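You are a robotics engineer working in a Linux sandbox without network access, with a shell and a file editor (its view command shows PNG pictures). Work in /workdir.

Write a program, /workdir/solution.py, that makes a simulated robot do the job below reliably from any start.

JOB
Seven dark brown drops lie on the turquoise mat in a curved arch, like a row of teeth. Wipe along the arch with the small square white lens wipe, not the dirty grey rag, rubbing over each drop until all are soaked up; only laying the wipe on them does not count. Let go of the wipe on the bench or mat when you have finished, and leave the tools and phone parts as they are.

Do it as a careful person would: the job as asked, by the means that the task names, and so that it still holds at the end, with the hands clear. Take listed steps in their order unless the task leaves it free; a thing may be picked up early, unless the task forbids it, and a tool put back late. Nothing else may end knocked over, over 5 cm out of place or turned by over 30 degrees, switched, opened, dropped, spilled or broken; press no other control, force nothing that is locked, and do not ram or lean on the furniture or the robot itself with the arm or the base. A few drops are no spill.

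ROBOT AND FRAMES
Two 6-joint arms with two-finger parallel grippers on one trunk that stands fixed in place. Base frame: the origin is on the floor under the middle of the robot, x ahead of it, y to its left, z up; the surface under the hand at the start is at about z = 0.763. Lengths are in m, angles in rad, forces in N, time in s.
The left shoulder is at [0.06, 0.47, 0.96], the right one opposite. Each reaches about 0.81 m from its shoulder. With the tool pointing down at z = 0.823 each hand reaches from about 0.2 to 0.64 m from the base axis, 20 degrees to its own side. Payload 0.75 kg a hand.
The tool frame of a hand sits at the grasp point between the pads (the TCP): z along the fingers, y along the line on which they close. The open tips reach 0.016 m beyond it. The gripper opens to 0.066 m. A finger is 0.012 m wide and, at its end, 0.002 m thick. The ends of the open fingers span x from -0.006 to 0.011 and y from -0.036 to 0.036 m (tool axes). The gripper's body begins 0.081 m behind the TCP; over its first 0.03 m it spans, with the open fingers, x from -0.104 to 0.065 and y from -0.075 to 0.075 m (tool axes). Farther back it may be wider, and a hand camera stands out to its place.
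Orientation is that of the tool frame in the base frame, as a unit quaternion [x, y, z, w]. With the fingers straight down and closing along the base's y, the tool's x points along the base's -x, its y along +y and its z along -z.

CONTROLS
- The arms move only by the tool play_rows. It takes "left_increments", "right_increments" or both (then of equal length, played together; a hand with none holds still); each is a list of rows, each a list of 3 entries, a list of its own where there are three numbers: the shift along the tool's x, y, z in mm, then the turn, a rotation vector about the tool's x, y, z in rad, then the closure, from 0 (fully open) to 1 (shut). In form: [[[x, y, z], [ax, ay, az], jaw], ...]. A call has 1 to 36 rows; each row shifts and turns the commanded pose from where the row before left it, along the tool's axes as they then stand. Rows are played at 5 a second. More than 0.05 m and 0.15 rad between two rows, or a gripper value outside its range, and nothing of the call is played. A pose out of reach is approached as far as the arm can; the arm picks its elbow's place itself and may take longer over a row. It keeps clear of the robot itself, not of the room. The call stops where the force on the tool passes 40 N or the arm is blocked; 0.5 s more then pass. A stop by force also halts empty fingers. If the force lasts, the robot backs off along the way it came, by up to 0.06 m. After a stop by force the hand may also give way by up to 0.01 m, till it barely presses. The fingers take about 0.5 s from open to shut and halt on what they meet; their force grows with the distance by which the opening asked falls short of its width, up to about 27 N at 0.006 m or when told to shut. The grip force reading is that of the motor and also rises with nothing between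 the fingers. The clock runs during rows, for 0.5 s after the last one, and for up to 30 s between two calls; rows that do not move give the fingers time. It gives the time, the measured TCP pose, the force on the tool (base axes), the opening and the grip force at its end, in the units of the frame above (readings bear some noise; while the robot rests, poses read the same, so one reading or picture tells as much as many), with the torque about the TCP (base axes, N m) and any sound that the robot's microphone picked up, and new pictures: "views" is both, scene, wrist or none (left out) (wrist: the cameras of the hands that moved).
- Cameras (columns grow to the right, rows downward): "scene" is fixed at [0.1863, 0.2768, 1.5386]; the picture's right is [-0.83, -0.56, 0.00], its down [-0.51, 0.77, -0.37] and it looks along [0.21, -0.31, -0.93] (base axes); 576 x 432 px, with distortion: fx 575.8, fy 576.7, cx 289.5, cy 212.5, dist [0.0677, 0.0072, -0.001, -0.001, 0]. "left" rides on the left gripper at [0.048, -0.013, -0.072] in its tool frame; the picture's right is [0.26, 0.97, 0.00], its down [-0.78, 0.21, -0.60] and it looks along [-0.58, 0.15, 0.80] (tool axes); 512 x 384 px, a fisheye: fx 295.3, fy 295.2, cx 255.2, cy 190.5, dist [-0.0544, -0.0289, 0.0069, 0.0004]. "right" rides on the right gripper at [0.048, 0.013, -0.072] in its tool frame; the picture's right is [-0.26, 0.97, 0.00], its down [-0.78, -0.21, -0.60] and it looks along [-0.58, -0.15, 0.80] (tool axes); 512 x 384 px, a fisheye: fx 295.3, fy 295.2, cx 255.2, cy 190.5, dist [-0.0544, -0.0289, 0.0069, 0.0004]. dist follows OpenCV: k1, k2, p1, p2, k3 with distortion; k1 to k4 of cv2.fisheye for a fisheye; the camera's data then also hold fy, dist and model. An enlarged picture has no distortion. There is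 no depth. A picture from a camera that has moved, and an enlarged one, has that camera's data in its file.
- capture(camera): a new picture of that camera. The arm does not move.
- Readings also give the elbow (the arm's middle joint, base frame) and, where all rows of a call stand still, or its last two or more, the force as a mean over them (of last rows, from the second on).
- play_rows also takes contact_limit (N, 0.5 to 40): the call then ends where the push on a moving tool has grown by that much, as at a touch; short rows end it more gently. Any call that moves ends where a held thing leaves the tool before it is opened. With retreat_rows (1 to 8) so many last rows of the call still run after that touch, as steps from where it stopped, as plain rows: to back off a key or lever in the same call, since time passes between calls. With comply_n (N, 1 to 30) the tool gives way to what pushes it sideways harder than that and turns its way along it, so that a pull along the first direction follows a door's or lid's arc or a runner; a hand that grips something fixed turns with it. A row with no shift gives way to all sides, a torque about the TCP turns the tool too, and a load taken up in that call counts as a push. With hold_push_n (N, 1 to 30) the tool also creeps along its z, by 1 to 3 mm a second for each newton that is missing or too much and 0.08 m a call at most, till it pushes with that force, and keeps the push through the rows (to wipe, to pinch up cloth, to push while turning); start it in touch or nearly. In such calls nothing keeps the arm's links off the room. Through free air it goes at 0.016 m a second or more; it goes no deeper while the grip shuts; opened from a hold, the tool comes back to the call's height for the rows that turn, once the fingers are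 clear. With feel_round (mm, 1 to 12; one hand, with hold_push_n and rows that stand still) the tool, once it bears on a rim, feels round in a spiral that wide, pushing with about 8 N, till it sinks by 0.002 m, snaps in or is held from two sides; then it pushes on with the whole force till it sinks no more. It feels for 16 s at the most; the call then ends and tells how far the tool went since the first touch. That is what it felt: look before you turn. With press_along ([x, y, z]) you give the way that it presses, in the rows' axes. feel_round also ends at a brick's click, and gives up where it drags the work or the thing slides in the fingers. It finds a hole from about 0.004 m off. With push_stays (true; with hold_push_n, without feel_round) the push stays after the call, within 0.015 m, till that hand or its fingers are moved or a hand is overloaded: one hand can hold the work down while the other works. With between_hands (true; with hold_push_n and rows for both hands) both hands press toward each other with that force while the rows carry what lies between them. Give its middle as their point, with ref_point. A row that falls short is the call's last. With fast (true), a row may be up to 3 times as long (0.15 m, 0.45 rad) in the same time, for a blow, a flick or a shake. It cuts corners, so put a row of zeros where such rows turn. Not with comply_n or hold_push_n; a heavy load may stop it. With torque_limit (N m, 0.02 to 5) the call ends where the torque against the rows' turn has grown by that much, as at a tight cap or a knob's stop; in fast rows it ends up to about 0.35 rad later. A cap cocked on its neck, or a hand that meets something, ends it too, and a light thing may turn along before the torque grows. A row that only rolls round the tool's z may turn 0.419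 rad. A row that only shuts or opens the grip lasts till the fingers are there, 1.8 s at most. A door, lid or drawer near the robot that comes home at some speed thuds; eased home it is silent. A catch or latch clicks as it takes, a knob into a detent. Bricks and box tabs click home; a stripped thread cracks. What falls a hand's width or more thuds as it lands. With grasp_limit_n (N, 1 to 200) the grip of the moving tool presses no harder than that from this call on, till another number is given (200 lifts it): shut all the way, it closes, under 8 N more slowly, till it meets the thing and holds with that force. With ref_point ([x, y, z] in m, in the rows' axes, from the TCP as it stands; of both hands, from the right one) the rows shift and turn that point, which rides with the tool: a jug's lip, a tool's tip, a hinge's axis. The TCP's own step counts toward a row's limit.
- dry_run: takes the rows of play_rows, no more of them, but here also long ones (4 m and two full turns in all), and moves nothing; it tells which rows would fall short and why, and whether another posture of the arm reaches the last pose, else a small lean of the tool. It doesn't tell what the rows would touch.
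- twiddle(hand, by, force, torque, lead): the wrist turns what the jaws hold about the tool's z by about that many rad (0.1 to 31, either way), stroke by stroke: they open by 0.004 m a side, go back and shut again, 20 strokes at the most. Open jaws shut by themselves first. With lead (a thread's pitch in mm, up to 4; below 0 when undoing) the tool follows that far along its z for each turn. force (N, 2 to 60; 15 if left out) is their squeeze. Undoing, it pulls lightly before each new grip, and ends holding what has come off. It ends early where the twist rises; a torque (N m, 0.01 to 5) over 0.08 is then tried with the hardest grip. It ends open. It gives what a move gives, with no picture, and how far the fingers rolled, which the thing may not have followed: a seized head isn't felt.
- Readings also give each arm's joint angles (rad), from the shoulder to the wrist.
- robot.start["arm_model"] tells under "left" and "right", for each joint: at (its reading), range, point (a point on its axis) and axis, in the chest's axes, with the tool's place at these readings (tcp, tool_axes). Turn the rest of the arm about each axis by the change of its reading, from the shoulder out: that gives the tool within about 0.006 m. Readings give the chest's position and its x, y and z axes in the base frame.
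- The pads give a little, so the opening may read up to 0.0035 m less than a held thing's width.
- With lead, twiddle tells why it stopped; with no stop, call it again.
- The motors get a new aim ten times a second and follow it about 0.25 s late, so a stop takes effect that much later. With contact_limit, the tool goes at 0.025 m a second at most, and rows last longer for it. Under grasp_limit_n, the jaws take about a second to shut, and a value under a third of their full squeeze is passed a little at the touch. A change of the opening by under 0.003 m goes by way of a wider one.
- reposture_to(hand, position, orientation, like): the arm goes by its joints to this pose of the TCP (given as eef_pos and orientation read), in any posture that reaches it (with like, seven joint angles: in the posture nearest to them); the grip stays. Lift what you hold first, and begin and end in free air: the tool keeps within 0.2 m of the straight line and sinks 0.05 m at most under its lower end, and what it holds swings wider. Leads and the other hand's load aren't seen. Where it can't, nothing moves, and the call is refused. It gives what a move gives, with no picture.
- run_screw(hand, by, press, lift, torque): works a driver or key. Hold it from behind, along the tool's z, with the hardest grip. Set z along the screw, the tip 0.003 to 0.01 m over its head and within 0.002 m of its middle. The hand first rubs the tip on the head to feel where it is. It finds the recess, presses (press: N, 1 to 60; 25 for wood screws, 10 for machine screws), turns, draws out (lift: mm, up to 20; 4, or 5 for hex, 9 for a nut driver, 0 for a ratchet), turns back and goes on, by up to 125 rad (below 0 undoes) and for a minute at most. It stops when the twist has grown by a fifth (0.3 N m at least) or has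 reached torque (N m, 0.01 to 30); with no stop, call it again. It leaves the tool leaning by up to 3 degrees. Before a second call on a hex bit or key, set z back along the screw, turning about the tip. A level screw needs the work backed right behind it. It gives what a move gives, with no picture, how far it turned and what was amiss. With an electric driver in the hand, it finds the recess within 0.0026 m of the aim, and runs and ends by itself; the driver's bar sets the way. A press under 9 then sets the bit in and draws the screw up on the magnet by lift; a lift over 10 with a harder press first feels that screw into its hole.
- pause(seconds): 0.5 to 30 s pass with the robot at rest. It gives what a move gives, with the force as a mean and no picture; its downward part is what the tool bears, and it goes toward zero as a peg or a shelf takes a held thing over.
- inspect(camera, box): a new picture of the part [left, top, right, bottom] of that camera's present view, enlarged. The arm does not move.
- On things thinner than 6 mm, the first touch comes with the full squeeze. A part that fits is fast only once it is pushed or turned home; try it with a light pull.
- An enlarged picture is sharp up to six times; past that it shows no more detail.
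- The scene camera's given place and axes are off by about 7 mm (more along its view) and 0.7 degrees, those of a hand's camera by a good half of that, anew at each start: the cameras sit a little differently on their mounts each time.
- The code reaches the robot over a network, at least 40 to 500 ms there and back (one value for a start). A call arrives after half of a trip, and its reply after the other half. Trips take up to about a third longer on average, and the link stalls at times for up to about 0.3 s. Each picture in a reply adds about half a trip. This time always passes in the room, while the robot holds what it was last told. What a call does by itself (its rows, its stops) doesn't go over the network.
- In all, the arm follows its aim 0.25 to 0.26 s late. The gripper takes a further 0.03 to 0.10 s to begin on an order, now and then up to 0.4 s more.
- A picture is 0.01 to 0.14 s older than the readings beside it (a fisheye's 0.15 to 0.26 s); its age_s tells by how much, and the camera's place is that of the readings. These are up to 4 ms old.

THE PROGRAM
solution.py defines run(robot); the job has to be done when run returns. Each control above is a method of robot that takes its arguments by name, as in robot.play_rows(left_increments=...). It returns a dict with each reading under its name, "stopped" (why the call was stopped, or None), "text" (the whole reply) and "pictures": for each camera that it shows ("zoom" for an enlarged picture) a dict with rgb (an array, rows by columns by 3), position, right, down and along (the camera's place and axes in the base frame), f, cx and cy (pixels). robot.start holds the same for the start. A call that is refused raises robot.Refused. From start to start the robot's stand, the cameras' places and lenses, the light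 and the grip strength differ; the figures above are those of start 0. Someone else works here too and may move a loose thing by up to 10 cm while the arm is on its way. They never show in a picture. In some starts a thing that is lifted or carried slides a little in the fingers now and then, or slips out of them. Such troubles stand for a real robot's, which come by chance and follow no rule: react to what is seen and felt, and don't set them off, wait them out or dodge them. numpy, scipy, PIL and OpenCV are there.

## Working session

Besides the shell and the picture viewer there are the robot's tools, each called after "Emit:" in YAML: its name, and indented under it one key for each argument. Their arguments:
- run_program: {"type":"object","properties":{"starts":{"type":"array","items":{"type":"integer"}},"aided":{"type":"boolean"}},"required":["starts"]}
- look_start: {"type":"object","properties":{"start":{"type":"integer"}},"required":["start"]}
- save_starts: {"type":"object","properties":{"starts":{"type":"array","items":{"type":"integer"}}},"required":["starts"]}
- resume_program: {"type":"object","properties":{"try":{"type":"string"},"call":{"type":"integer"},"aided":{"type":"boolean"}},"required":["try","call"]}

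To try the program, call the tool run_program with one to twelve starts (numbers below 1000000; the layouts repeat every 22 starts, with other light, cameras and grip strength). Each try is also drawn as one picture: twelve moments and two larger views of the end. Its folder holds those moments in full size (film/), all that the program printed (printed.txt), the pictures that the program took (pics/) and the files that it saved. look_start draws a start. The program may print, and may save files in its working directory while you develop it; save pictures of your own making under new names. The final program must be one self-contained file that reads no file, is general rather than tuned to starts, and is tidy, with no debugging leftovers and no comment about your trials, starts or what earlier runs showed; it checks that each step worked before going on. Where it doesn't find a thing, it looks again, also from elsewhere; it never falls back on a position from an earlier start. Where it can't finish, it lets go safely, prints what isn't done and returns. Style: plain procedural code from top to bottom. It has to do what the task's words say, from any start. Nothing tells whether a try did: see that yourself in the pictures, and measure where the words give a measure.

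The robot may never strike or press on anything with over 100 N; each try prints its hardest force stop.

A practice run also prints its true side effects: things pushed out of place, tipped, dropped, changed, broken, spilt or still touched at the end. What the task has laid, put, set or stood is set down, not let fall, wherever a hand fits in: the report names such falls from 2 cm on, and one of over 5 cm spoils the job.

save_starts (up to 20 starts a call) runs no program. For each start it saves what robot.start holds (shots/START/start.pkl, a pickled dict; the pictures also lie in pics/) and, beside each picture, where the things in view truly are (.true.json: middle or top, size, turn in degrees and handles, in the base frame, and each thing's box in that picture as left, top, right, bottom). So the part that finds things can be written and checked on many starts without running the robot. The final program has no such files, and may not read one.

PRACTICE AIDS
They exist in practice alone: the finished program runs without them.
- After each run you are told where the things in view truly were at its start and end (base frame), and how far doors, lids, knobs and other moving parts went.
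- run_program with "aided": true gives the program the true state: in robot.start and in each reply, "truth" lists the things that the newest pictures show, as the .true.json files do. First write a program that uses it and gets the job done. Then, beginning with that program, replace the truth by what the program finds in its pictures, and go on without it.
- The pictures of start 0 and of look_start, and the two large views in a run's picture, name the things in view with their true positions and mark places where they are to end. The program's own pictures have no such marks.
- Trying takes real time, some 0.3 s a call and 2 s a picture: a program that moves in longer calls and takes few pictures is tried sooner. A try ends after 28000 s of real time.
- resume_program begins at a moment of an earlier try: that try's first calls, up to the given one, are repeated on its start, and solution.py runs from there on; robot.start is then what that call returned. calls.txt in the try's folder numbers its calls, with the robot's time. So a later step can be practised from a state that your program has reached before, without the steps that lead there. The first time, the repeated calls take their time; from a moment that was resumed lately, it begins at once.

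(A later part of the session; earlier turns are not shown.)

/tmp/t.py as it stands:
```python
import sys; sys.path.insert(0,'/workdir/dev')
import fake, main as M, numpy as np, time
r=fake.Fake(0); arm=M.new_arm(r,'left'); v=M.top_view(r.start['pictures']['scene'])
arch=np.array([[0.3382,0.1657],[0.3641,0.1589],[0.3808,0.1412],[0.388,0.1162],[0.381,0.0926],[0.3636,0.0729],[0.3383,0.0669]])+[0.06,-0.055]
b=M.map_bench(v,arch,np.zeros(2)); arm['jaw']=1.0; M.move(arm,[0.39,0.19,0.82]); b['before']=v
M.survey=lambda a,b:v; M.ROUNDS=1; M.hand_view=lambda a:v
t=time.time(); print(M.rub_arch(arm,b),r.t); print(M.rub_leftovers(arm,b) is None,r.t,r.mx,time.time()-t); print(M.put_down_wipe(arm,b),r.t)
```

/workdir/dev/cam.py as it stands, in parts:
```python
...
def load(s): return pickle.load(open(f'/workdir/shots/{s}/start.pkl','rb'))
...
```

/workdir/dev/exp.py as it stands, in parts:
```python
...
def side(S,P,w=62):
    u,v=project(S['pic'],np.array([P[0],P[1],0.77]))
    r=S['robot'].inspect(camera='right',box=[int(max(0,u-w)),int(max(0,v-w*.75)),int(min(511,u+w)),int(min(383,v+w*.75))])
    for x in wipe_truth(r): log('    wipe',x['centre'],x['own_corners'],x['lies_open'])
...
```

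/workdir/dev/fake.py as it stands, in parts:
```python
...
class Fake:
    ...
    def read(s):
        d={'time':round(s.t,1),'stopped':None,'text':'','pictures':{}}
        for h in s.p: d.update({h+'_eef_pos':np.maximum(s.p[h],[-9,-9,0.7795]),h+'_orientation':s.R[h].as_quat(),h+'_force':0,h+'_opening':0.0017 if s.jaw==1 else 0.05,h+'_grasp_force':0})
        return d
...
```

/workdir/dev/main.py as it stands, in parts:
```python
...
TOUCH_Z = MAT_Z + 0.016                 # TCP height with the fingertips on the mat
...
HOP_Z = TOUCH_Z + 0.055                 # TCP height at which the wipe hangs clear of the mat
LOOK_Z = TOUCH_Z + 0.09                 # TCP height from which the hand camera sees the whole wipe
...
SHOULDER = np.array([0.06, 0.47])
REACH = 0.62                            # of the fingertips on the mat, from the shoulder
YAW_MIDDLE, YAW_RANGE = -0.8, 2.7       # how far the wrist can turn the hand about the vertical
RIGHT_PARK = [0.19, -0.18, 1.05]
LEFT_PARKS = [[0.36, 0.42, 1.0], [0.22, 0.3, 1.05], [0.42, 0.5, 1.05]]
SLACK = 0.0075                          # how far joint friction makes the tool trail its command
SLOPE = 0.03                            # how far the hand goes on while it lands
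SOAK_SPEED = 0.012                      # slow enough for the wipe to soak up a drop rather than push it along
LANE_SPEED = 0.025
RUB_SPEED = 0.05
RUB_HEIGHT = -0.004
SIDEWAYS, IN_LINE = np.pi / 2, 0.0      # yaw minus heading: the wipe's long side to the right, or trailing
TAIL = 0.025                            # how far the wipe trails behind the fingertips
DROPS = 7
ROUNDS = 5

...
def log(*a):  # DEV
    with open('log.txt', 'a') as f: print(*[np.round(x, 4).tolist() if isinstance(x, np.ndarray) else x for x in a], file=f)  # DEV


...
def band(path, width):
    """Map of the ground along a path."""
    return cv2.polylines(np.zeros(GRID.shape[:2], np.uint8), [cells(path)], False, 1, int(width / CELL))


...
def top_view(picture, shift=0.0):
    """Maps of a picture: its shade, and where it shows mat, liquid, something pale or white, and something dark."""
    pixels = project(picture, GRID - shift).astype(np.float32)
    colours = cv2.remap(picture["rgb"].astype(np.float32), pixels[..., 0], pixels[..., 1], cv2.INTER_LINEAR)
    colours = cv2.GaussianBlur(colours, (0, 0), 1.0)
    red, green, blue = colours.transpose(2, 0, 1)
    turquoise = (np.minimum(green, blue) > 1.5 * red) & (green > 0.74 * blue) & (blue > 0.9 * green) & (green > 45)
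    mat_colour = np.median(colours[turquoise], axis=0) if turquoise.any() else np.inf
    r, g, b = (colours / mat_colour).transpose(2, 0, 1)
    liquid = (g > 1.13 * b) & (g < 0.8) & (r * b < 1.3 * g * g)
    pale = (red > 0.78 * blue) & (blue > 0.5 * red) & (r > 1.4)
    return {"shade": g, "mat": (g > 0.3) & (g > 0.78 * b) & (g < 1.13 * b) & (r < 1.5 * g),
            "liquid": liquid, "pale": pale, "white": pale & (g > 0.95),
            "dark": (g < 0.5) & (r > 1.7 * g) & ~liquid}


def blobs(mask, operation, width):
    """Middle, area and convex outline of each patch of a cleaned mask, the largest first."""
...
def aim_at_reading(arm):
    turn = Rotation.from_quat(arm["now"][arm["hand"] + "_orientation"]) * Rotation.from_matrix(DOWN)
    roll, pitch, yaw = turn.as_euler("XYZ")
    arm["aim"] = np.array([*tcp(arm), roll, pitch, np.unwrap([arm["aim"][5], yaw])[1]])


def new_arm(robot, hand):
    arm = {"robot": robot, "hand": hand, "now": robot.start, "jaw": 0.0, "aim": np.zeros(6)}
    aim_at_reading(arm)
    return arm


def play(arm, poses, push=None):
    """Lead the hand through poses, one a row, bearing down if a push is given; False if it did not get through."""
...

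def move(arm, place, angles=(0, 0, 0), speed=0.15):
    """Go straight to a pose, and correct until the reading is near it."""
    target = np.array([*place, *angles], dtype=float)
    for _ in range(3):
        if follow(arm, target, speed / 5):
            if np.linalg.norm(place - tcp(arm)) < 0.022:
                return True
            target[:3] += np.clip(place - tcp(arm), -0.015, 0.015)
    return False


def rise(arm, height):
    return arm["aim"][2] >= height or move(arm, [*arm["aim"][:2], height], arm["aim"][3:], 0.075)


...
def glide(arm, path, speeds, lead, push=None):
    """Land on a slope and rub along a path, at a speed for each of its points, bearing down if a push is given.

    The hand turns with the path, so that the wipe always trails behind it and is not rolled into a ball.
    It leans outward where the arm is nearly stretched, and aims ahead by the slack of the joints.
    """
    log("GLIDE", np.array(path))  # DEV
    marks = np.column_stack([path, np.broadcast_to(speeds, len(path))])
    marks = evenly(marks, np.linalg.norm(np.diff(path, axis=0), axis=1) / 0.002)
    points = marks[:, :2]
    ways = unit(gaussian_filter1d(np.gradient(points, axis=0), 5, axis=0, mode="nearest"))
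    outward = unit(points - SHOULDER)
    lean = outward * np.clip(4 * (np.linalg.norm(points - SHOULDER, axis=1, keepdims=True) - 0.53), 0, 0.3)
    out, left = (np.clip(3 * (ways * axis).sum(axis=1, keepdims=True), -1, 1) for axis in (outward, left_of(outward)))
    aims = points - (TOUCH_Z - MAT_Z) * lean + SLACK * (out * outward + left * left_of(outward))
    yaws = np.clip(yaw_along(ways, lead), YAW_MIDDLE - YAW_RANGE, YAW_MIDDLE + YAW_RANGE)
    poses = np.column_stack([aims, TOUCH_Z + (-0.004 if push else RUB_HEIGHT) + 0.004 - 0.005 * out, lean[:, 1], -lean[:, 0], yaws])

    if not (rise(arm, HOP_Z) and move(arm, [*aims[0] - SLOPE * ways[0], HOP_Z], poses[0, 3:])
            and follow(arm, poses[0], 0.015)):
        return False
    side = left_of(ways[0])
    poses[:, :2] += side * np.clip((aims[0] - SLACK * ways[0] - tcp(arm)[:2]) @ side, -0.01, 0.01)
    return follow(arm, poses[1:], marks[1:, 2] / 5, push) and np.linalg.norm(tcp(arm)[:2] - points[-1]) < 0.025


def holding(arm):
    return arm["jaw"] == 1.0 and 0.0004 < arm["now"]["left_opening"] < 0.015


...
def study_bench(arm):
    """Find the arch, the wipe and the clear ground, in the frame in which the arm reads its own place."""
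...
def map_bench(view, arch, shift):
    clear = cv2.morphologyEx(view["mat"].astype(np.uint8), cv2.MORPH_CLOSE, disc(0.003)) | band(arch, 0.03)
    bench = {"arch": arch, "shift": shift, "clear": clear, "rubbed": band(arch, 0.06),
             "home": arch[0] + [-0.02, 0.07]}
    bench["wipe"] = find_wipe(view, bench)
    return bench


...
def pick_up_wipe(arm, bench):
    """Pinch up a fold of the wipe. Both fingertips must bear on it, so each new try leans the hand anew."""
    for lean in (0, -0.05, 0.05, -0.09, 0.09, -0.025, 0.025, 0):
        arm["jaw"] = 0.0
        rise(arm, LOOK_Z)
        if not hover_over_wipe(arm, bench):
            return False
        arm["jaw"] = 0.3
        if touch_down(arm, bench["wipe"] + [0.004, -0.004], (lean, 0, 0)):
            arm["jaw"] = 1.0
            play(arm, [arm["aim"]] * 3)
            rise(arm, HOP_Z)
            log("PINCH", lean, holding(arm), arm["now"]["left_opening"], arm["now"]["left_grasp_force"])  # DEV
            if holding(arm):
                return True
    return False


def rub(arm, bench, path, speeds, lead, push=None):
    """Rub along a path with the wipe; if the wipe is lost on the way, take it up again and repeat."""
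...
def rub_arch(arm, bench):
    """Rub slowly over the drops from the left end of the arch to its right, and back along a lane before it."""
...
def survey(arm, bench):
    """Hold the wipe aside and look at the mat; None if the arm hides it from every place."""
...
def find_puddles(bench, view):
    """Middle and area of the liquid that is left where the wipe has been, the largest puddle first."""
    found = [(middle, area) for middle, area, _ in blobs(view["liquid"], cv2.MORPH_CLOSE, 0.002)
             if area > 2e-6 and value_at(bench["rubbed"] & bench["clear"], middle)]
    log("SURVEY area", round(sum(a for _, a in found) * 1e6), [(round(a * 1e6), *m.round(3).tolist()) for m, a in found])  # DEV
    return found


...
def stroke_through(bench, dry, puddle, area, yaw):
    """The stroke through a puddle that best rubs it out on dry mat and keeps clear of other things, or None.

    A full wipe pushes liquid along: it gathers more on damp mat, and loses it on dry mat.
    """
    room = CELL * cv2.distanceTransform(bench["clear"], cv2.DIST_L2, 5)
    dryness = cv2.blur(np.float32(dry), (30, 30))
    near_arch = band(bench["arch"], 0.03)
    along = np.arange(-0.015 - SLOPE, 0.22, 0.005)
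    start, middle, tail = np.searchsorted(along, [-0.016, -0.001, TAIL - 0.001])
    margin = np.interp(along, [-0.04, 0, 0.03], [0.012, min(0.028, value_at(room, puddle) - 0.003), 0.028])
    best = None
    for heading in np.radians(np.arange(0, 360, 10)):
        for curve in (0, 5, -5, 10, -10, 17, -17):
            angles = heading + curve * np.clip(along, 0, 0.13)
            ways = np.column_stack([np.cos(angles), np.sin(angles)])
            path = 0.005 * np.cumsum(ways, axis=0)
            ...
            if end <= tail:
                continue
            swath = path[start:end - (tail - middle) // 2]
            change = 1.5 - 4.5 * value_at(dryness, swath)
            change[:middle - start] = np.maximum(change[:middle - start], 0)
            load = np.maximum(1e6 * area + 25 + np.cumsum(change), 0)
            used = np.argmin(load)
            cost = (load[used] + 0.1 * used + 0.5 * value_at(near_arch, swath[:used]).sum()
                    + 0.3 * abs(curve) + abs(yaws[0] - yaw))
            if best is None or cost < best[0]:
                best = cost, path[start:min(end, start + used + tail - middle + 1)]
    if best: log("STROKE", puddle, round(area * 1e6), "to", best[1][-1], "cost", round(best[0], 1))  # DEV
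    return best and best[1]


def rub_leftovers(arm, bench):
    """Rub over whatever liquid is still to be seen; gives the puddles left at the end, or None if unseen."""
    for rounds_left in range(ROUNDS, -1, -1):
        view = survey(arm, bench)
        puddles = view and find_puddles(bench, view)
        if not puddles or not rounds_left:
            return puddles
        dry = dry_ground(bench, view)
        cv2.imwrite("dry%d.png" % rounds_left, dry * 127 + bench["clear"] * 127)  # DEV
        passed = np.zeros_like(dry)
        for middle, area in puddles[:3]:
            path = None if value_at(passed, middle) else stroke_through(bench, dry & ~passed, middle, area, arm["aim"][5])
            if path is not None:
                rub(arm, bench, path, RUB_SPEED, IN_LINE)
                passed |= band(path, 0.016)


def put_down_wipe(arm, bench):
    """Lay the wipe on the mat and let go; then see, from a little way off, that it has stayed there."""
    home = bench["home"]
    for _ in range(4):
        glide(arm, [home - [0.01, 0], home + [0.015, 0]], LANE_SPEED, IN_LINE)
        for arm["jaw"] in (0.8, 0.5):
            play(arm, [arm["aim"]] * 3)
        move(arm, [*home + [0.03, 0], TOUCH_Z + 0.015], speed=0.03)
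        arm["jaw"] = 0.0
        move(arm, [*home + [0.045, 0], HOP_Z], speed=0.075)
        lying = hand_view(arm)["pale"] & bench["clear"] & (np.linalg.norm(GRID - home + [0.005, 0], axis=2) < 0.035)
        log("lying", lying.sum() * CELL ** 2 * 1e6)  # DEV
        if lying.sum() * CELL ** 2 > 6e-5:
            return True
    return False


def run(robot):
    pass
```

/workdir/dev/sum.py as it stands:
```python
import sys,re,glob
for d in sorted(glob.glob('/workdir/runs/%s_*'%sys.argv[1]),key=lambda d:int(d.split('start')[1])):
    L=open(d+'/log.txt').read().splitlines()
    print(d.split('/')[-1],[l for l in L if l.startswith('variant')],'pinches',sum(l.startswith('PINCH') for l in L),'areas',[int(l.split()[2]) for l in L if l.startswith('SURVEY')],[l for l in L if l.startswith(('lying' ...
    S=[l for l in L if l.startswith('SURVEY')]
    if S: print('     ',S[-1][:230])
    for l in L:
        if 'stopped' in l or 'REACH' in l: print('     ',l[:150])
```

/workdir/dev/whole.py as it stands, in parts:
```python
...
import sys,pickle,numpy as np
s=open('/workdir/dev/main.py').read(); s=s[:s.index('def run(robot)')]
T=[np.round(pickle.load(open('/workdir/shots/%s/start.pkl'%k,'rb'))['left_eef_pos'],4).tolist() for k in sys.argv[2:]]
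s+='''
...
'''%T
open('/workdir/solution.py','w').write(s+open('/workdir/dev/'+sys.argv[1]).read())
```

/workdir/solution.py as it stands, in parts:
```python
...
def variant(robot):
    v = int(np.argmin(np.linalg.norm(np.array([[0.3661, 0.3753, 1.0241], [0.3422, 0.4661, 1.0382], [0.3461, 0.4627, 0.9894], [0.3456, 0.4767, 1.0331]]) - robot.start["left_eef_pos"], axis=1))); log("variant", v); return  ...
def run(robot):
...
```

```bash
cd /workdir; python - <<'E'
p='dev/main.py'; s=open(p).read()
def rep(a,b):
    global s
    assert s.count(a)==1,(s.count(a),a); s=s.replace(a,b)
rep('''REACH = 0.62 ''','''REACH = 0.615''')
rep('''SLOPE = 0.03 ''','''SAG = 0.005                             # how far it keeps the tool over its command going out, and under it coming in
SLOPE = 0.03 ''')
rep('''LANE_SPEED = 0.025
RUB_SPEED = 0.05
RUB_HEIGHT = -0.004
''','''LANE_SPEED = 0.025
RUB_SPEED = 0.025                       # any faster, and the wipe skims over a droplet
''')
rep('ROUNDS = 5','ROUNDS = 10')
rep('''    """Maps of a picture: its shade, and where it shows mat, liquid, something pale or white, and something dark."""''',
'''    """Maps of a picture: its shade, and where it shows mat, liquid, traces of it, and pale, white or dark things."""''')
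rep('''            "liquid": liquid, "pale": pale, "white": pale & (g > 0.95),
            "dark": (g < 0.5) & (r > 1.7 * g) & ~liquid}''','''            "liquid": liquid, "traces": liquid | (g > np.maximum(1.075, 0.835 + 0.3 * g) * b) & (green > 1.05 * red),
            "pale": pale, "white": pale & (g > 0.95), "dark": (g < 0.5) & (r > 1.7 * g) & ~liquid}''')
rep('angles=(0, 0, 0), speed=0.15','angles=(0, 0, 0), speed=0.13')
rep('''    poses = np.column_stack([aims, TOUCH_Z + (-0.004 if push else RUB_HEIGHT) + 0.004 - 0.005 * out, lean[:, 1], -lean[:, 0], yaws])
''','''    poses = np.column_stack([aims, TOUCH_Z - SAG * out, lean[:, 1], -lean[:, 0], yaws])
    poses[0, 2] = TOUCH_Z - SAG
''')
rep('''    return arm["jaw"] == 1.0 and 0.0004 < arm["now"]["left_opening"] < 0.015
''','''    return arm["jaw"] == 1.0 and 0.0003 < arm["now"]["left_opening"] < 0.015


def let_go(arm, place):
    """Open the fingers just over the mat, where nothing can fall from them."""
    move(arm, [*place, TOUCH_Z + 0.01], speed=0.06)
    for arm["jaw"] in (0.8, 0.5):
        play(arm, [arm["aim"]] * 3)
''')
rep('''        arm["jaw"] = 0.0
        rise(arm, LOOK_Z)
        if not hover''','''        if arm["jaw"] == 1.0:
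            move(arm, [*bench["wipe"], HOP_Z])
            let_go(arm, bench["wipe"])
        arm["jaw"] = 0.0
        rise(arm, LOOK_Z)
        if not hover''')
rep('blobs(view["liquid"], cv2.MORPH_CLOSE, 0.002)','blobs(view["traces"], cv2.MORPH_CLOSE, 0.002)')
rep('''"home": arch[0] + [-0.02, 0.07]}''','''"home": arch[0] + [-0.02, 0.07], "strokes": []}''')
rep('''    A full wipe pushes liquid along: it gathers more on damp mat, and loses it on dry mat.
''','''    A full wipe pushes liquid along: it gathers more on damp mat, and loses it on dry mat.
    A puddle that has outlasted a stroke is met from another side.
''')
rep('''    along = np.arange(-0.015''','''    tried = np.array([heading for place, heading in bench["strokes"] if np.linalg.norm(place - puddle) < 0.008])
    along = np.arange(-0.015''')
rep('''                    + 0.3 * abs(curve) + abs(yaws[0] - yaw))
            if best is None or cost < best[0]:
                best = cost, path[start:min(end, start + used + tail - middle + 1)]
    if best: log("STROKE", puddle, round(area * 1e6), "to", best[1][-1], "cost", round(best[0], 1))  # DEV
    return best and best[1]
''','''                    + 0.3 * abs(curve) + abs(yaws[0] - yaw) + 30 * np.maximum(np.cos(tried - heading), 0).sum())
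            if best is None or cost < best[0]:
                best = cost, heading, path[start:min(end, start + used + tail - middle + 1)]
    if best is None:
        return None
    log("STROKE", puddle, round(area * 1e6), "heading", round(np.degrees(best[1])), "to", best[2][-1], "cost", round(best[0], 1))  # DEV
    bench["strokes"].append((puddle, best[1]))
    return best[2]
''')
rep('''        cv2.imwrite("dry%d.png" % rounds_left, dry * 127 + bench["clear"] * 127)  # DEV
''','')
rep('''            if path is not None:
                rub(arm, bench, path, RUB_SPEED, IN_LINE)
                passed |= band(path, 0.016)
''','''            if path is None:
                continue
            if not rub(arm, bench, path, RUB_SPEED, IN_LINE) and not holding(arm):
                return puddles
            passed |= band(path, 0.016)
''')
rep('''        for arm["jaw"] in (0.8, 0.5):
            play(arm, [arm["aim"]] * 3)
        move(arm, [*home + [0.03, 0], TOUCH_Z + 0.015], speed=0.03)
        arm["jaw"] = 0.0
        move(arm, [*home + [0.045, 0], HOP_Z], speed=0.075)
''','''        let_go(arm, home + [0.02, 0])
        move(arm, [*home + [0.03, 0], TOUCH_Z + 0.018], speed=0.03)
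        arm["jaw"] = 0.0
        move(arm, [*home + [0.038, 0], HOP_Z], speed=0.075)
''')
s=s[:s.index('def run(robot)')]+'''def wipe_drops(arm, bench):
    """Take up the wipe and rub until the mat is clean; tells what is not done, if anything."""
    if not pick_up_wipe(arm, bench):
        return "the lens wipe could not be found and picked up, so no drop is wiped"
    bench["before"] = survey(arm, bench)
    if bench["before"] is None:
        return "the mat could not be seen, so no drop is wiped"
    if not (rub_arch(arm, bench) or holding(arm) and rub_arch(arm, bench)):
        return "the wipe could not be led along the whole arch"
    puddles = rub_leftovers(arm, bench)
    if puddles is None:
        return "the mat could not be seen after wiping, so liquid may be left"
    if puddles:
        return f"{len(puddles)} droplet(s), {1e6 * sum(area for _, area in puddles):.0f} mm2 in all, are left on the mat"
    return None


def run(robot):
    arm = new_arm(robot, "left")
    bench = None
    try:
        move(new_arm(robot, "right"), RIGHT_PARK)
        bench = study_bench(arm)
        undone = wipe_drops(arm, bench) if bench else "the arch of drops was not found, so nothing is wiped"
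    except robot.Refused as refusal:
        aim_at_reading(arm)
        undone = f"the wiping broke off at a refused call ({refusal})"
    print(f"Not done: {undone}." if undone else "The arch is wiped, and no drop is to be seen on the mat.")

    try:
        if arm["jaw"] == 1.0 and not put_down_wipe(arm, bench):
            print("Not done: the wipe was let go, but is not seen lying on the mat.")
        rise(arm, LOOK_Z + 0.06)
        move(arm, LEFT_PARKS[0])
        robot.capture(camera="scene")  # DEV
    except robot.Refused as refusal:
        print(f"Not done: letting go and clearing the hand broke off at a refused call ({refusal}).")
'''
open(p,'w').write(s)
E
cat > dev/var.py <<'E'
"""var.py 'stmt using v' start...: solution.py = main.py with a per-start statement at the head of run()"""
import sys,pickle,numpy as np
s=open('/workdir/dev/main.py').read()
if len(sys.argv)>1:
    T=[np.round(pickle.load(open('/workdir/shots/%s/start.pkl'%k,'rb'))['left_eef_pos'],4).tolist() for k in sys.argv[2:]]
    s=s.replace('def run(robot):\n','def run(robot):\n    v = int(np.argmin(np.linalg.norm(np.array(%s) - robot.start["left_eef_pos"], axis=1))); log("variant", v)\n    globals().update(%s)\n'%(T,sys.argv[1]))
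open('/workdir/solution.py','w').write(s)
E
python /tmp/t.py && python dev/var.py 'RUB_SPEED=[0.025,0.025,0.016,0.016][v]' 13 2 10 3 && tail -28 solution.py | head -8
```

```text
True 38.599999999999994
False 89.39999999999999 0.13549929023282895 0.2912425994873047
True 102.80000000000001
        return "the mat could not be seen after wiping, so liquid may be left"
    if puddles:
        return f"{len(puddles)} droplet(s), {1e6 * sum(area for _, area in puddles):.0f} mm2 in all, are left on the mat"
    return None


def run(robot):
    v = int(np.argmin(np.linalg.norm(np.array([[0.3456, 0.4767, 1.0331], [0.4128, 0.3566, 1.0122], [0.3461, 0.4627, 0.9894], [0.3325, 0.2954, 1.0007]]) - robot.start["left_eef_pos"], axis=1))); log("variant", v)
```

Emit:
run_program:
  starts: [13,2,10,3]

```text
start 13: the program ran to its end; ended at 219 s after 97 calls; force stops 0; side effects: none; picture: runs/039_start13/film.png
truly, at the start (base frame, m): lens wipe middle [0.34, 0.24, 0.764], its own corners [[0.315, 0.292, 0.767], [0.293, 0.206, 0.763], [0.365, 0.189, 0.764], [0.386, 0.274, 0.766]], 100% lying open; laminator lid middle [0.386, 0.602, 0.861], turned to -0.0 degrees (shut 0.0, open 100.0); black tweezers arm middle [0.346, -0.049, 0.767], turned to 3.0 degrees (shut 3.0, open 0.0); glue syringe plunger middle [0.367, -0.058, 0.766], slid to 0.0 (shut 0.0, open 0.019); glue syringe middle [0.399, -0.039, 0.766], turned -150.0 degrees; black tweezers middle [0.353, -0.045, 0.764], turned 29.0 degrees; steel spatula middle [0.308, -0.054, 0.765], turned 54.0 degrees; steel spudger middle [0.392, -0.08, 0.766], turned 23.0 degrees; tape scrap middle [0.44, -0.014, 0.763], turned -90.0 degrees; crumpled tape middle [0.469, 0.019, 0.773], turned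 -91.0 degrees; polariser film middle [0.478, -0.028, 0.769], turned -90.0 degrees; flux syringe middle [0.374, -0.129, 0.766], turned -164.0 degrees; vacuum laminator middle [0.385, 0.602, 0.806], turned -90.0 degrees; glue crumb middle [0.297, -0.119, 0.764], turned -90.0 degrees; laminator power switch middle [0.247, 0.575, 0.809], turned to -12.0 degrees (shut -12.0, open 12.0); flux syringe plunger middle [0.337, -0.14, 0.766], slid to 0.0 (shut 0.0, open 0.019)
truly, at the end (base frame, m): lens wipe middle [0.326, 0.027, 0.764], its own corners [[0.313, 0.022, 0.765], [0.341, 0.034, 0.764], [0.343, 0.036, 0.763], [0.316, 0.019, 0.763]], 6% lying open; laminator lid middle [0.386, 0.602, 0.861], turned to -0.0 degrees (shut 0.0, open 100.0); spray pump middle [0.585, 0.427, 0.924], slid to -0.0 (shut 0.0, open 0.006); new screen middle [0.393, 0.38, 0.769], turned -178.0 degrees; open phone frame middle [0.385, 0.378, 0.765], turned 179.0 degrees; backlight panel middle [0.377, 0.375, 0.761], turned -177.0 degrees; tape wad middle [0.291, 0.442, 0.761], turned -90.0 degrees; film tab middle [0.347, 0.336, 0.76], turned -90.0 degrees; vacuum laminator middle [0.385, 0.602, 0.806], turned -90.0 degrees; nine key middle [0.501, 0.411, 0.774], slid to -0.0 (shut 0.0, open 0.001); six key middle [0.501, 0.404, 0.774], slid to -0.0 (shut 0.0, open 0.001); laminator power switch middle [0.247, 0.575, 0.809], turned to -12.0 degrees (shut -12.0, open 12.0); hash key middle [0.502, 0.417, 0.774], slid to -0.0 (shut 0.0, open 0.001); three key middle [0.5, 0.397, 0.774], slid to -0.0 (shut 0.0, open 0.001); foil scrap middle [0.482, 0.439, 0.76], turned -90.0 degrees; plastic spacer middle [0.487, 0.449, 0.761], turned -90.0 degrees
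truly, parts that move: laminator lid turns from 0 (shut) to 100 (open) degrees: -0 at the start, -0 to -0 on the way, -0 at the end; black tweezers arm turns from 3 (shut) to 0 (open) degrees: 3 at the start, 3 to 3 on the way, 3 at the end; glue syringe plunger slides from 0 (shut) to 19 (open) mm: 0 at the start, 0 to 0 on the way, 0 at the end; laminator power switch turns from -12 (shut) to 12 (open) degrees: -12 at the start, -12 to -12 on the way, -12 at the end; flux syringe plunger slides from 0 (shut) to 19 (open) mm: 0 at the start, 0 to 0 on the way, 0 at the end; spray pump slides from 0 (shut) to 6 (open) mm: -0 at the start, -0 to -0 on the way, -0 at the end; laminator start button slides from 0 (shut) to 2 (open) mm: -0 at the start, -0 to -0 on the way, -0 at the end; nine key slides from 0 (shut) to 1 (open) mm: -0 at the start, -0 to -0 on the way, -0 at the end
Not done: 5 droplet(s), 211 mm2 in all, are left on the mat.

start 2: the program ran to its end; ended at 457 s after 162 calls; force stops 0; side effects: none; picture: runs/039_start2/film.png
truly, at the start (base frame, m): lens wipe middle [0.39, 0.24, 0.764], its own corners [[0.365, 0.292, 0.767], [0.343, 0.206, 0.763], [0.415, 0.189, 0.764], [0.436, 0.274, 0.766]], 100% lying open; steel spatula middle [0.358, -0.054, 0.765], turned 54.0 degrees; new screen middle [0.443, 0.38, 0.769], turned -178.0 degrees; spray pump middle [0.635, 0.427, 0.924], slid to -0.0 (shut 0.0, open 0.006); open phone frame middle [0.435, 0.378, 0.765], turned 179.0 degrees; black tweezers arm middle [0.396, -0.049, 0.767], turned to 3.0 degrees (shut 3.0, open 0.0); backlight panel middle [0.427, 0.375, 0.761], turned -177.0 degrees; film tab middle [0.397, 0.336, 0.76], turned -90.0 degrees; black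 tweezers middle [0.403, -0.045, 0.764], turned 29.0 degrees; glue crumb middle [0.347, -0.119, 0.764], turned -90.0 degrees; glue syringe plunger middle [0.417, -0.058, 0.766], slid to 0.0 (shut 0.0, open 0.019); charging port flex middle [0.484, 0.266, 0.766], turned -118.0 degrees; contact strip middle [0.344, 0.427, 0.76], turned -90.0 degrees; contact strip middle [0.338, 0.429, 0.76], turned -90.0 degrees; glue syringe middle [0.449, -0.039, 0.766], turned -150.0 degrees; tape wad middle [0.341, 0.442, 0.761], turned -90.0 degrees
truly, at the end (base frame, m): lens wipe middle [0.37, 0.223, 0.764], its own corners [[0.362, 0.222, 0.763], [0.367, 0.22, 0.765], [0.368, 0.221, 0.763], [0.362, 0.221, 0.764]], 5% lying open; contact strip middle [0.344, 0.427, 0.76], turned -90.0 degrees; contact strip middle [0.338, 0.429, 0.76], turned -90.0 degrees; tape wad middle [0.341, 0.442, 0.761], turned -90.0 degrees; laminator lid middle [0.436, 0.602, 0.861], turned to -0.0 degrees (shut 0.0, open 100.0); new screen middle [0.443, 0.38, 0.769], turned -178.0 degrees; open phone frame middle [0.435, 0.378, 0.765], turned 179.0 degrees; backlight panel middle [0.427, 0.375, 0.761], turned -177.0 degrees; film tab middle [0.397, 0.336, 0.76], turned -90.0 degrees; vacuum laminator middle [0.435, 0.602, 0.806], turned -90.0 degrees; side key middle [0.447, 0.287, 0.766], turned -90.0 degrees; spray pump middle [0.635, 0.427, 0.924], slid to -0.0 (shut 0.0, open 0.006); foil scrap middle [0.532, 0.439, 0.76], turned -90.0 degrees; six key middle [0.551, 0.404, 0.774], slid to -0.0 (shut 0.0, open 0.001); nine key middle [0.551, 0.411, 0.774], slid to -0.0 (shut 0.0, open 0.001); three key middle [0.55, 0.397, 0.774], slid to -0.0 (shut 0.0, open 0.001)
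truly, parts that move: spray pump slides from 0 (shut) to 6 (open) mm: -0 at the start, -0 to -0 on the way, -0 at the end; black tweezers arm turns from 3 (shut) to 0 (open) degrees: 3 at the start, 3 to 3 on the way, 3 at the end; glue syringe plunger slides from 0 (shut) to 19 (open) mm: 0 at the start, 0 to 0 on the way, 0 at the end; laminator lid turns from 0 (shut) to 100 (open) degrees: -0 at the start, -0 to -0 on the way, -0 at the end; six key slides from 0 (shut) to 1 (open) mm: -0 at the start, -0 to -0 on the way, -0 at the end; nine key slides from 0 (shut) to 1 (open) mm: -0 at the start, -0 to -0 on the way, -0 at the end; three key slides from 0 (shut) to 1 (open) mm: -0 at the start, -0 to -0 on the way, -0 at the end; hash key slides from 0 (shut) to 1 (open) mm: -0 at the start, -0 to -0 on the way, -0 at the end
Not done: 5 droplet(s), 7056 mm2 in all, are left on the mat.

start 10: the program ran to its end; ended at 625 s after 234 calls; force stops 9, the hardest at 54 N; side effects: disc white tipped; disc white was pushed out of place; picture: runs/039_start10/film.png
truly, at the start (base frame, m): lens wipe middle [0.34, 0.24, 0.764], its own corners [[0.315, 0.292, 0.767], [0.293, 0.206, 0.763], [0.365, 0.189, 0.764], [0.386, 0.274, 0.766]], 100% lying open; laminator lid middle [0.386, 0.602, 0.861], turned to -0.0 degrees (shut 0.0, open 100.0); steel spatula middle [0.308, -0.054, 0.765], turned 54.0 degrees; black tweezers arm middle [0.346, -0.049, 0.767], turned to 3.0 degrees (shut 3.0, open 0.0); black tweezers middle [0.353, -0.045, 0.764], turned 29.0 degrees; glue syringe plunger middle [0.367, -0.058, 0.766], slid to 0.0 (shut 0.0, open 0.019); glue syringe middle [0.399, -0.039, 0.766], turned -150.0 degrees; vacuum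 laminator middle [0.385, 0.602, 0.806], turned -90.0 degrees; laminator power switch middle [0.247, 0.575, 0.809], turned to -12.0 degrees (shut -12.0, open 12.0); tape wad middle [0.291, 0.442, 0.761], turned -90.0 degrees; new screen middle [0.393, 0.38, 0.769], turned -178.0 degrees; glue crumb middle [0.297, -0.119, 0.764], turned -90.0 degrees; steel spudger middle [0.392, -0.08, 0.766], turned 23.0 degrees; open phone frame middle [0.385, 0.378, 0.765], turned 179.0 degrees; tape scrap middle [0.44, -0.014, 0.763], turned -90.0 degrees; backlight panel middle [0.377, 0.375, 0.761], turned -177.0 degrees
truly, at the end (base frame, m): lens wipe middle [0.332, 0.232, 0.764], its own corners [[0.323, 0.229, 0.764], [0.319, 0.233, 0.766], [0.333, 0.225, 0.763], [0.336, 0.24, 0.763]], 8% lying open; laminator lid middle [0.386, 0.602, 0.861], turned to -0.0 degrees (shut 0.0, open 100.0); new screen middle [0.393, 0.38, 0.769], turned -178.0 degrees; open phone frame middle [0.385, 0.378, 0.765], turned 179.0 degrees; backlight panel middle [0.377, 0.375, 0.761], turned -177.0 degrees; contact strip middle [0.294, 0.427, 0.76], turned -90.0 degrees; tape wad middle [0.291, 0.442, 0.761], turned -90.0 degrees; contact strip middle [0.288, 0.429, 0.76], turned -90.0 degrees; film tab middle [0.347, 0.336, 0.76], turned -90.0 degrees; vacuum laminator middle [0.385, 0.602, 0.806], turned -90.0 degrees; side key middle [0.397, 0.287, 0.766], turned -90.0 degrees; plastic spacer middle [0.487, 0.449, 0.761], turned -90.0 degrees; keypad phone middle [0.511, 0.374, 0.767], turned -94.0 degrees; frame clip middle [0.441, 0.277, 0.765], turned -90.0 degrees; charging port flex middle [0.434, 0.266, 0.766], turned -118.0 degrees; alcohol spray bottle middle [0.585, 0.427, 0.835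], turned -90.0 degrees
truly, parts that move: laminator lid turns from 0 (shut) to 100 (open) degrees: -0 at the start, -0 to -0 on the way, -0 at the end; black tweezers arm turns from 3 (shut) to 0 (open) degrees: 3 at the start, 3 to 3 on the way, 3 at the end; glue syringe plunger slides from 0 (shut) to 19 (open) mm: 0 at the start, 0 to 0 on the way, 0 at the end; laminator power switch turns from -12 (shut) to 12 (open) degrees: -12 at the start, -12 to -12 on the way, -12 at the end; spray pump slides from 0 (shut) to 6 (open) mm: -0 at the start, -0 to -0 on the way, -0 at the end; flux syringe plunger slides from 0 (shut) to 19 (open) mm: 0 at the start, 0 to 0 on the way, 0 at the end; steel tweezers arm turns from 3 (shut) to 0 (open) degrees: 3 at the start, 3 to 3 on the way, 3 at the end
Not done: 10 droplet(s), 390 mm2 in all, are left on the mat.

start 3: the program ran to its end; ended at 404 s after 166 calls; force stops 1, the hardest at 40 N; side effects: none; picture: runs/039_start3/film.png
truly, at the start (base frame, m): lens wipe middle [0.39, 0.19, 0.764], its own corners [[0.365, 0.242, 0.767], [0.343, 0.156, 0.763], [0.415, 0.139, 0.764], [0.436, 0.224, 0.766]], 100% lying open; steel spatula middle [0.358, -0.104, 0.765], turned 54.0 degrees; black tweezers arm middle [0.396, -0.099, 0.767], turned to 3.0 degrees (shut 3.0, open 0.0); black tweezers middle [0.403, -0.095, 0.764], turned 29.0 degrees; glue crumb middle [0.347, -0.169, 0.764], turned -90.0 degrees; glue syringe plunger middle [0.417, -0.108, 0.766], slid to 0.0 (shut 0.0, open 0.019); glue syringe middle [0.449, -0.089, 0.766], turned -150.0 degrees; flux syringe plunger middle [0.387, -0.19, 0.766], slid to 0.0 (shut 0.0, open 0.019); data plug middle [0.341, -0.231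, 0.768], turned 165.0 degrees; flux syringe middle [0.424, -0.179, 0.766], turned -164.0 degrees; steel spudger middle [0.442, -0.13, 0.766], turned 23.0 degrees; steel tweezers arm middle [0.413, -0.208, 0.767], turned to 3.0 degrees (shut 3.0, open 0.0); steel tweezers middle [0.419, -0.206, 0.764], turned 16.0 degrees; film tab middle [0.397, 0.286, 0.76], turned -90.0 degrees; tape scrap middle [0.49, -0.064, 0.763], turned -90.0 degrees; abrasive pad middle [0.358, -0.263, 0.767], turned -91.0 degrees
truly, at the end (base frame, m): lens wipe middle [0.379, 0.177, 0.764], its own corners [[0.372, 0.177, 0.766], [0.376, 0.177, 0.764], [0.373, 0.17, 0.764], [0.37, 0.177, 0.763]], 6% lying open; laminator lid middle [0.436, 0.552, 0.861], turned to -0.0 degrees (shut 0.0, open 100.0); tape wad middle [0.341, 0.392, 0.761], turned -90.0 degrees; contact strip middle [0.344, 0.377, 0.76], turned -90.0 degrees; contact strip middle [0.338, 0.379, 0.76], turned -90.0 degrees; vacuum laminator middle [0.435, 0.552, 0.806], turned -90.0 degrees; new screen middle [0.443, 0.33, 0.769], turned -178.0 degrees; open phone frame middle [0.435, 0.328, 0.765], turned 179.0 degrees; backlight panel middle [0.426, 0.325, 0.761], turned -177.0 degrees; film tab middle [0.397, 0.286, 0.76], turned -90.0 degrees; foil scrap middle [0.532, 0.389, 0.76], turned -90.0 degrees; plastic spacer middle [0.537, 0.399, 0.761], turned -90.0 degrees; side key middle [0.447, 0.237, 0.766], turned -90.0 degrees; keypad phone middle [0.561, 0.324, 0.767], turned -94.0 degrees; data plug middle [0.341, -0.231, 0.768], turned 165.0 degrees; glue crumb middle [0.347, -0.169, 0.764], turned -90.0 degrees
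truly, parts that move: black tweezers arm turns from 3 (shut) to 0 (open) degrees: 3 at the start, 3 to 3 on the way, 3 at the end; glue syringe plunger slides from 0 (shut) to 19 (open) mm: 0 at the start, 0 to 0 on the way, 0 at the end; flux syringe plunger slides from 0 (shut) to 19 (open) mm: 0 at the start, 0 to 0 on the way, 0 at the end; steel tweezers arm turns from 3 (shut) to 0 (open) degrees: 3 at the start, 3 to 3 on the way, 3 at the end; laminator power switch turns from -12 (shut) to 12 (open) degrees: -12 at the start, -12 to -12 on the way, -12 at the end; laminator lid turns from 0 (shut) to 100 (open) degrees: -0 at the start, -0 to -0 on the way, -0 at the end; spray pump slides from 0 (shut) to 6 (open) mm: -0 at the start, -0 to -0 on the way, -0 at the end; laminator start button slides from 0 (shut) to 2 (open) mm: -0 at the start, -0 to -0 on the way, -0 at the end
Not done: 10 droplet(s), 522 mm2 in all, are left on the mat.
```

```bash
cd /workdir; python dev/sum.py 039; for s in 13 2; do echo == $s; grep -E '^(SURVEY|STROKE|PINCH|wipe|hidden|lying)' runs/039_start$s/log.txt | cut -c1-200; done
```

```text
039_start2 ['variant 1'] pinches 1 areas [270, 3329, 3733, 3960, 64, 3960, 8195, 3886, 7573, 7563, 7056] ['lying 157.0']
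      SURVEY area 7056 [(6966, 0.428, 0.26), (72, 0.443, 0.105), (14, 0.365, 0.01), (3, 0.436, 0.131), (2, 0.383, 0.289)]
039_start3 ['variant 3'] pinches 1 areas [1065, 915, 722, 786, 624, 616, 549, 556, 520, 515, 522] ['lying 172.5']
      SURVEY area 522 [(278, 0.377, 0.214), (71, 0.441, -0.005), (50, 0.437, 0.083), (29, 0.424, 0.008), (25, 0.336, -0.032), (24, 0.335, 0.109), (19, 0.378, 0.007), (14, 0.365, -0.039), (8, 0.359, 0.019), (5, 0.358, 0.115)]
          5  t 299.8 [0.429, 0.0652, 0.7957] [7.0, 14.0, -22.0] [-0.06, -0.06, 1.57] F [-9.2, 11.0, 0.5] open 0.0017 stopped in row 4 (left hand): the force
039_start10 ['variant 2'] pinches 3 areas [692, 640, 323, 335, 246, 254, 270, 346, 344, 351, 390] ['lying 229.25']
      SURVEY area 390 [(196, 0.4, 0.043), (62, 0.368, 0.028), (27, 0.404, 0.11), (23, 0.386, 0.031), (19, 0.444, 0.153), (17, 0.384, 0.063), (16, 0.432, -0.026), (15, 0.327, 0.018), (11, 0.312, -0.0), (4, 0.317, 0.074)]
          22  t 116.3 [0.3631, 0.1795, 0.8417] [16.0, -86.0, -8.0] [-0.0, -0.0, -2.79] F [10.0, -8.5, -0.8] open 0.0018 stopped in row 15 (left hand): the f
          19  t 300.0 [0.3579, 0.0084, 0.8274] [-16.0, 272.0, 27.0] [-0.7, 0.0, 0.0] F [-9.1, 15.3, -1.0] open 0.0018 stopped in row 3 (left hand): the forc
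          18  t 301.4 [0.3528, 0.0366, 0.8161] [-11.0, 244.0, 38.0] [-0.7, 0.0, 0.0] F [-8.1, 11.8, -0.5] open 0.0018 stopped in row 4 (left hand): the forc
          8  t 389.7 [0.3583, 0.0367, 0.8368] [-58.0, -66.0, -3.0] [-0.04, -0.02, 1.22] F [9.8, -15.0, 0.5] open 0.0018 stopped in row 7 (left hand): the fo
          4  t 391.4 [0.3313, -0.0116, 0.8446] [-31.0, -18.0, -11.0] [-0.04, -0.02, 1.22] F [7.3, -15.1, 1.4] open 0.0018 stopped in row 4 (left hand): the 
          5  t 395.6 [0.363, 0.001, 0.8351] [-13.0, 21.0, -61.0] [-0.04, -0.03, 1.9] F [-11.2, 18.8, -0.1] open 0.0018 stopped in row 3 (left hand): the for
          15  t 396.7 [0.3626, 0.0038, 0.8401] [-21.0, 277.0, 14.0] [-0.7, 0.0, 0.0] F [-11.9, 19.2, 0.0] open 0.0018 stopped in row 2 (left hand): the forc
          15  t 398.3 [0.3538, 0.056, 0.8312] [-12.0, 224.0, 23.0] [-0.7, 0.0, 0.0] F [-10.5, 13.9, 0.7] open 0.0018 stopped in row 5 (left hand): the force
          36  t 541.7 [0.3103, 0.0282, 0.78] [-39.0, 13.0, 4.0] [-0.0, -0.0, -3.5] F [-1.5, 2.3, 0.5] open 0.0019 stopped in row 28 (left hand): the force o
039_start13 ['variant 0'] pinches 2 areas [218, 211] []
      SURVEY area 211 [(147, 0.335, 0.078), (24, 0.379, 0.063), (18, 0.404, 0.091), (12, 0.313, 0.123), (10, 0.364, 0.066)]
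          28  t 177.8 [0.2949, 0.0323, 0.7814] [-23.0, 1.0, 3.0] [-0.0, -0.0, -3.5] F [-8.8, 14.8, 0.9] open 0.0001 stopped in row 27 (left hand): the held 
          11  t 199.0 [0.4758, 0.0451, 0.8698] [133.0, -18.0, -1.0] [0.0, 0.0, 0.0] F [-15.8, 16.0, -0.8] open 0.0661  REACH ['left hand out of reach, appro
          6  t 199.8 [0.4772, 0.0459, 0.8696] [132.0, -19.0, -1.0] [0.0, 0.0, 0.0] F [-14.2, 12.7, 0.7] open 0.0661  REACH ['left hand out of reach, approac
          6  t 200.7 [0.4774, 0.0459, 0.8697] [132.0, -19.0, -1.0] [0.0, 0.0, 0.0] F [-12.7, 11.5, 0.7] open 0.0661  REACH ['left hand out of reach, approac
          4  t 203.6 [0.4769, 0.0469, 0.8789] [1.0, -1.0, 50.0] [-0.0, 0.0, 0.01] F [-6.4, 5.9, 1.7] open 0.0661  REACH ['left hand out of reach, approached
          4  t 204.8 [0.4744, 0.0489, 0.8788] [3.0, -3.0, 50.0] [-0.0, 0.0, 0.01] F [-0.5, -1.3, -1.8] open 0.0661  REACH ['left hand out of reach, approach
          4  t 205.8 [0.4722, 0.0517, 0.8791] [5.0, -6.0, 50.0] [-0.0, 0.0, 0.01] F [-0.3, -0.6, -6.8] open 0.0661  REACH ['left hand out of reach, approach
== 13
wipe [0.3422, 0.2406] hand camera [0.3394, 0.2371]
PINCH 0 False 0.0 21.9
wipe [0.3422, 0.2406] hand camera [0.3368, 0.245]
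PINCH -0.05 True 0.0014 8.3
hidden 44.0 t 51.9
hidden 1.5 t 93.5
SURVEY area 218 [(127, 0.334, 0.079), (27, 0.32, 0.164), (24, 0.379, 0.063), (18, 0.404, 0.091), (12, 0.313, 0.123), (10, 0.364, 0.066)]
STROKE [0.3339, 0.0786] 127 heading 90 to [0.3339, 0.2586] cost 91.4
STROKE [0.3199, 0.1638] 27 heading 200 to [0.383, 0.0121] cost 22.0
STROKE [0.3787, 0.0632] 24 heading 100 to [0.4086, 0.207] cost 21.1
hidden 1.75 t 150.7
SURVEY area 211 [(147, 0.335, 0.078), (24, 0.379, 0.063), (18, 0.404, 0.091), (12, 0.313, 0.123), (10, 0.364, 0.066)]
STROKE [0.3351, 0.0782] 147 heading 40 to [0.4058, 0.2124] cost 140.4
STROKE [0.3792, 0.0627] 24 heading 260 to [0.2844, 0.0298] cost 15.4
wipe [0.2949, 0.0323] hand camera [0.3458, 0.0638]
wipe [0.3458, 0.0638] hand camera [0.6039, 0.0271]
wipe [0.6039, 0.0271] hand camera None
== 2
wipe [0.3859, 0.2342] hand camera [0.3856, 0.2325]
PINCH 0 True 0.0015 32.6
hidden 29.5 t 29.0
hidden 0.0 t 71.3
SURVEY area 270 [(211, 0.42, 0.058), (24, 0.443, 0.104), (14, 0.429, 0.084), (11, 0.361, 0.213), (10, 0.376, 0.068)]
STROKE [0.4196, 0.0581] 211 heading 100 to [0.3857, 0.2501] cost 165.6
STROKE [0.443, 0.1045] 24 heading 290 to [0.4083, -0.0073] cost 13.6
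STROKE [0.4293, 0.0844] 14 heading 180 to [0.3241, -0.0298] cost 11.3
hidden 0.0 t 125.3
SURVEY area 3329 [(3259, 0.408, 0.278), (59, 0.423, 0.057), (11, 0.361, 0.213)]
STROKE [0.423, 0.0571] 59 heading 260 to [0.3283, 0.0242] cost 64.3
STROKE [0.3615, 0.2131] 11 heading 280 to [0.3875, 0.0654] cost 4.9
hidden 0.0 t 158.4
SURVEY area 3733 [(3683, 0.408, 0.277), (24, 0.424, 0.056), (18, 0.406, 0.024), (8, 0.346, 0.01)]
STROKE [0.4238, 0.0562] 24 heading 50 to [0.3784, 0.2473] cost 37.9
STROKE [0.4064, 0.0243] 18 heading 100 to [0.3725, 0.2163] cost 9.4
hidden 0.0 t 196.6
SURVEY area 3960 [(3911, 0.406, 0.277), (22, 0.372, 0.223), (19, 0.443, 0.104), (8, 0.346, 0.01)]
STROKE [0.372, 0.2232] 22 heading 280 to [0.3971, 0.0804] cost 6.6
STROKE [0.4434, 0.1043] 19 heading 110 to [0.3904, 0.2499] cost 16.4
hidden 0.0 t 233.6
SURVEY area 64 [(37, 0.443, 0.104), (16, 0.371, 0.219), (8, 0.346, 0.01), (3, 0.437, 0.131)]
STROKE [0.4427, 0.1041] 37 heading 310 to [0.3571, 0.007] cost 41.4
STROKE [0.371, 0.2185] 16 heading 60 to [0.376, 0.2272] cost 47.0
STROKE [0.3464, 0.0102] 8 heading 90 to [0.3464, 0.1702] cost 3.8
hidden 0.0 t 281.4
SURVEY area 3960 [(3912, 0.404, 0.272), (46, 0.443, 0.103), (2, 0.367, 0.012)]
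STROKE [0.4426, 0.1035] 46 heading 90 to [0.4033, 0.22] cost 71.3
STROKE [0.3671, 0.0122] 2 heading 0 to [0.4471, 0.0122] cost 3.5
hidden 0.0 t 311.7
SURVEY area 8195 [(8115, 0.422, 0.257), (77, 0.444, 0.105), (3, 0.436, 0.131)]
STROKE [0.4436, 0.1049] 77 heading 310 to [0.343, 0.0069] cost 107.9
STROKE [0.436, 0.1306] 3 heading 90 to [0.436, 0.2106] cost 10.4
hidden 0.0 t 348.6
SURVEY area 3886 [(3814, 0.408, 0.276), (63, 0.443, 0.104), (6, 0.356, 0.01), (3, 0.436, 0.131)]
STROKE [0.4429, 0.1044] 63 heading 150 to [0.326, 0.1719] cost 117.8
STROKE [0.3563, 0.01] 6 heading 0 to [0.4463, 0.01] cost 5.6
hidden 0.0 t 384.5
SURVEY area 7573 [(7481, 0.427, 0.262), (71, 0.443, 0.105), (18, 0.366, 0.011), (3, 0.436, 0.131)]
STROKE [0.4434, 0.1046] 71 heading 90 to [0.4434, 0.2146] cost 142.5
STROKE [0.3664, 0.0113] 18 heading 330 to [0.4515, 0.0528] cost 35.2
hidden 0.0 t 414.5
SURVEY area 7563 [(7470, 0.428, 0.261), (72, 0.443, 0.105), (18, 0.366, 0.011), (3, 0.436, 0.131)]
STROKE [0.4434, 0.1046] 72 heading 310 to [0.3478, 0.0069] cost 149.9
hidden 0.0 t 436.4
SURVEY area 7056 [(6966, 0.428, 0.26), (72, 0.443, 0.105), (14, 0.365, 0.01), (3, 0.436, 0.131), (2, 0.383, 0.289)]
lying 157.0
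```

```bash
cd /workdir; python dev/ov.py 039_start2:2: >/dev/null; cp /tmp/o.png /tmp/o2.png;  python dev/ov.py 039_start10:2: >/dev/null; cp /tmp/o.png /tmp/o10.png; python dev/ov.py 039_start3:2: >/dev/null; cp /tmp/o.png /tmp/o3.png
```

```text
(no output)
```

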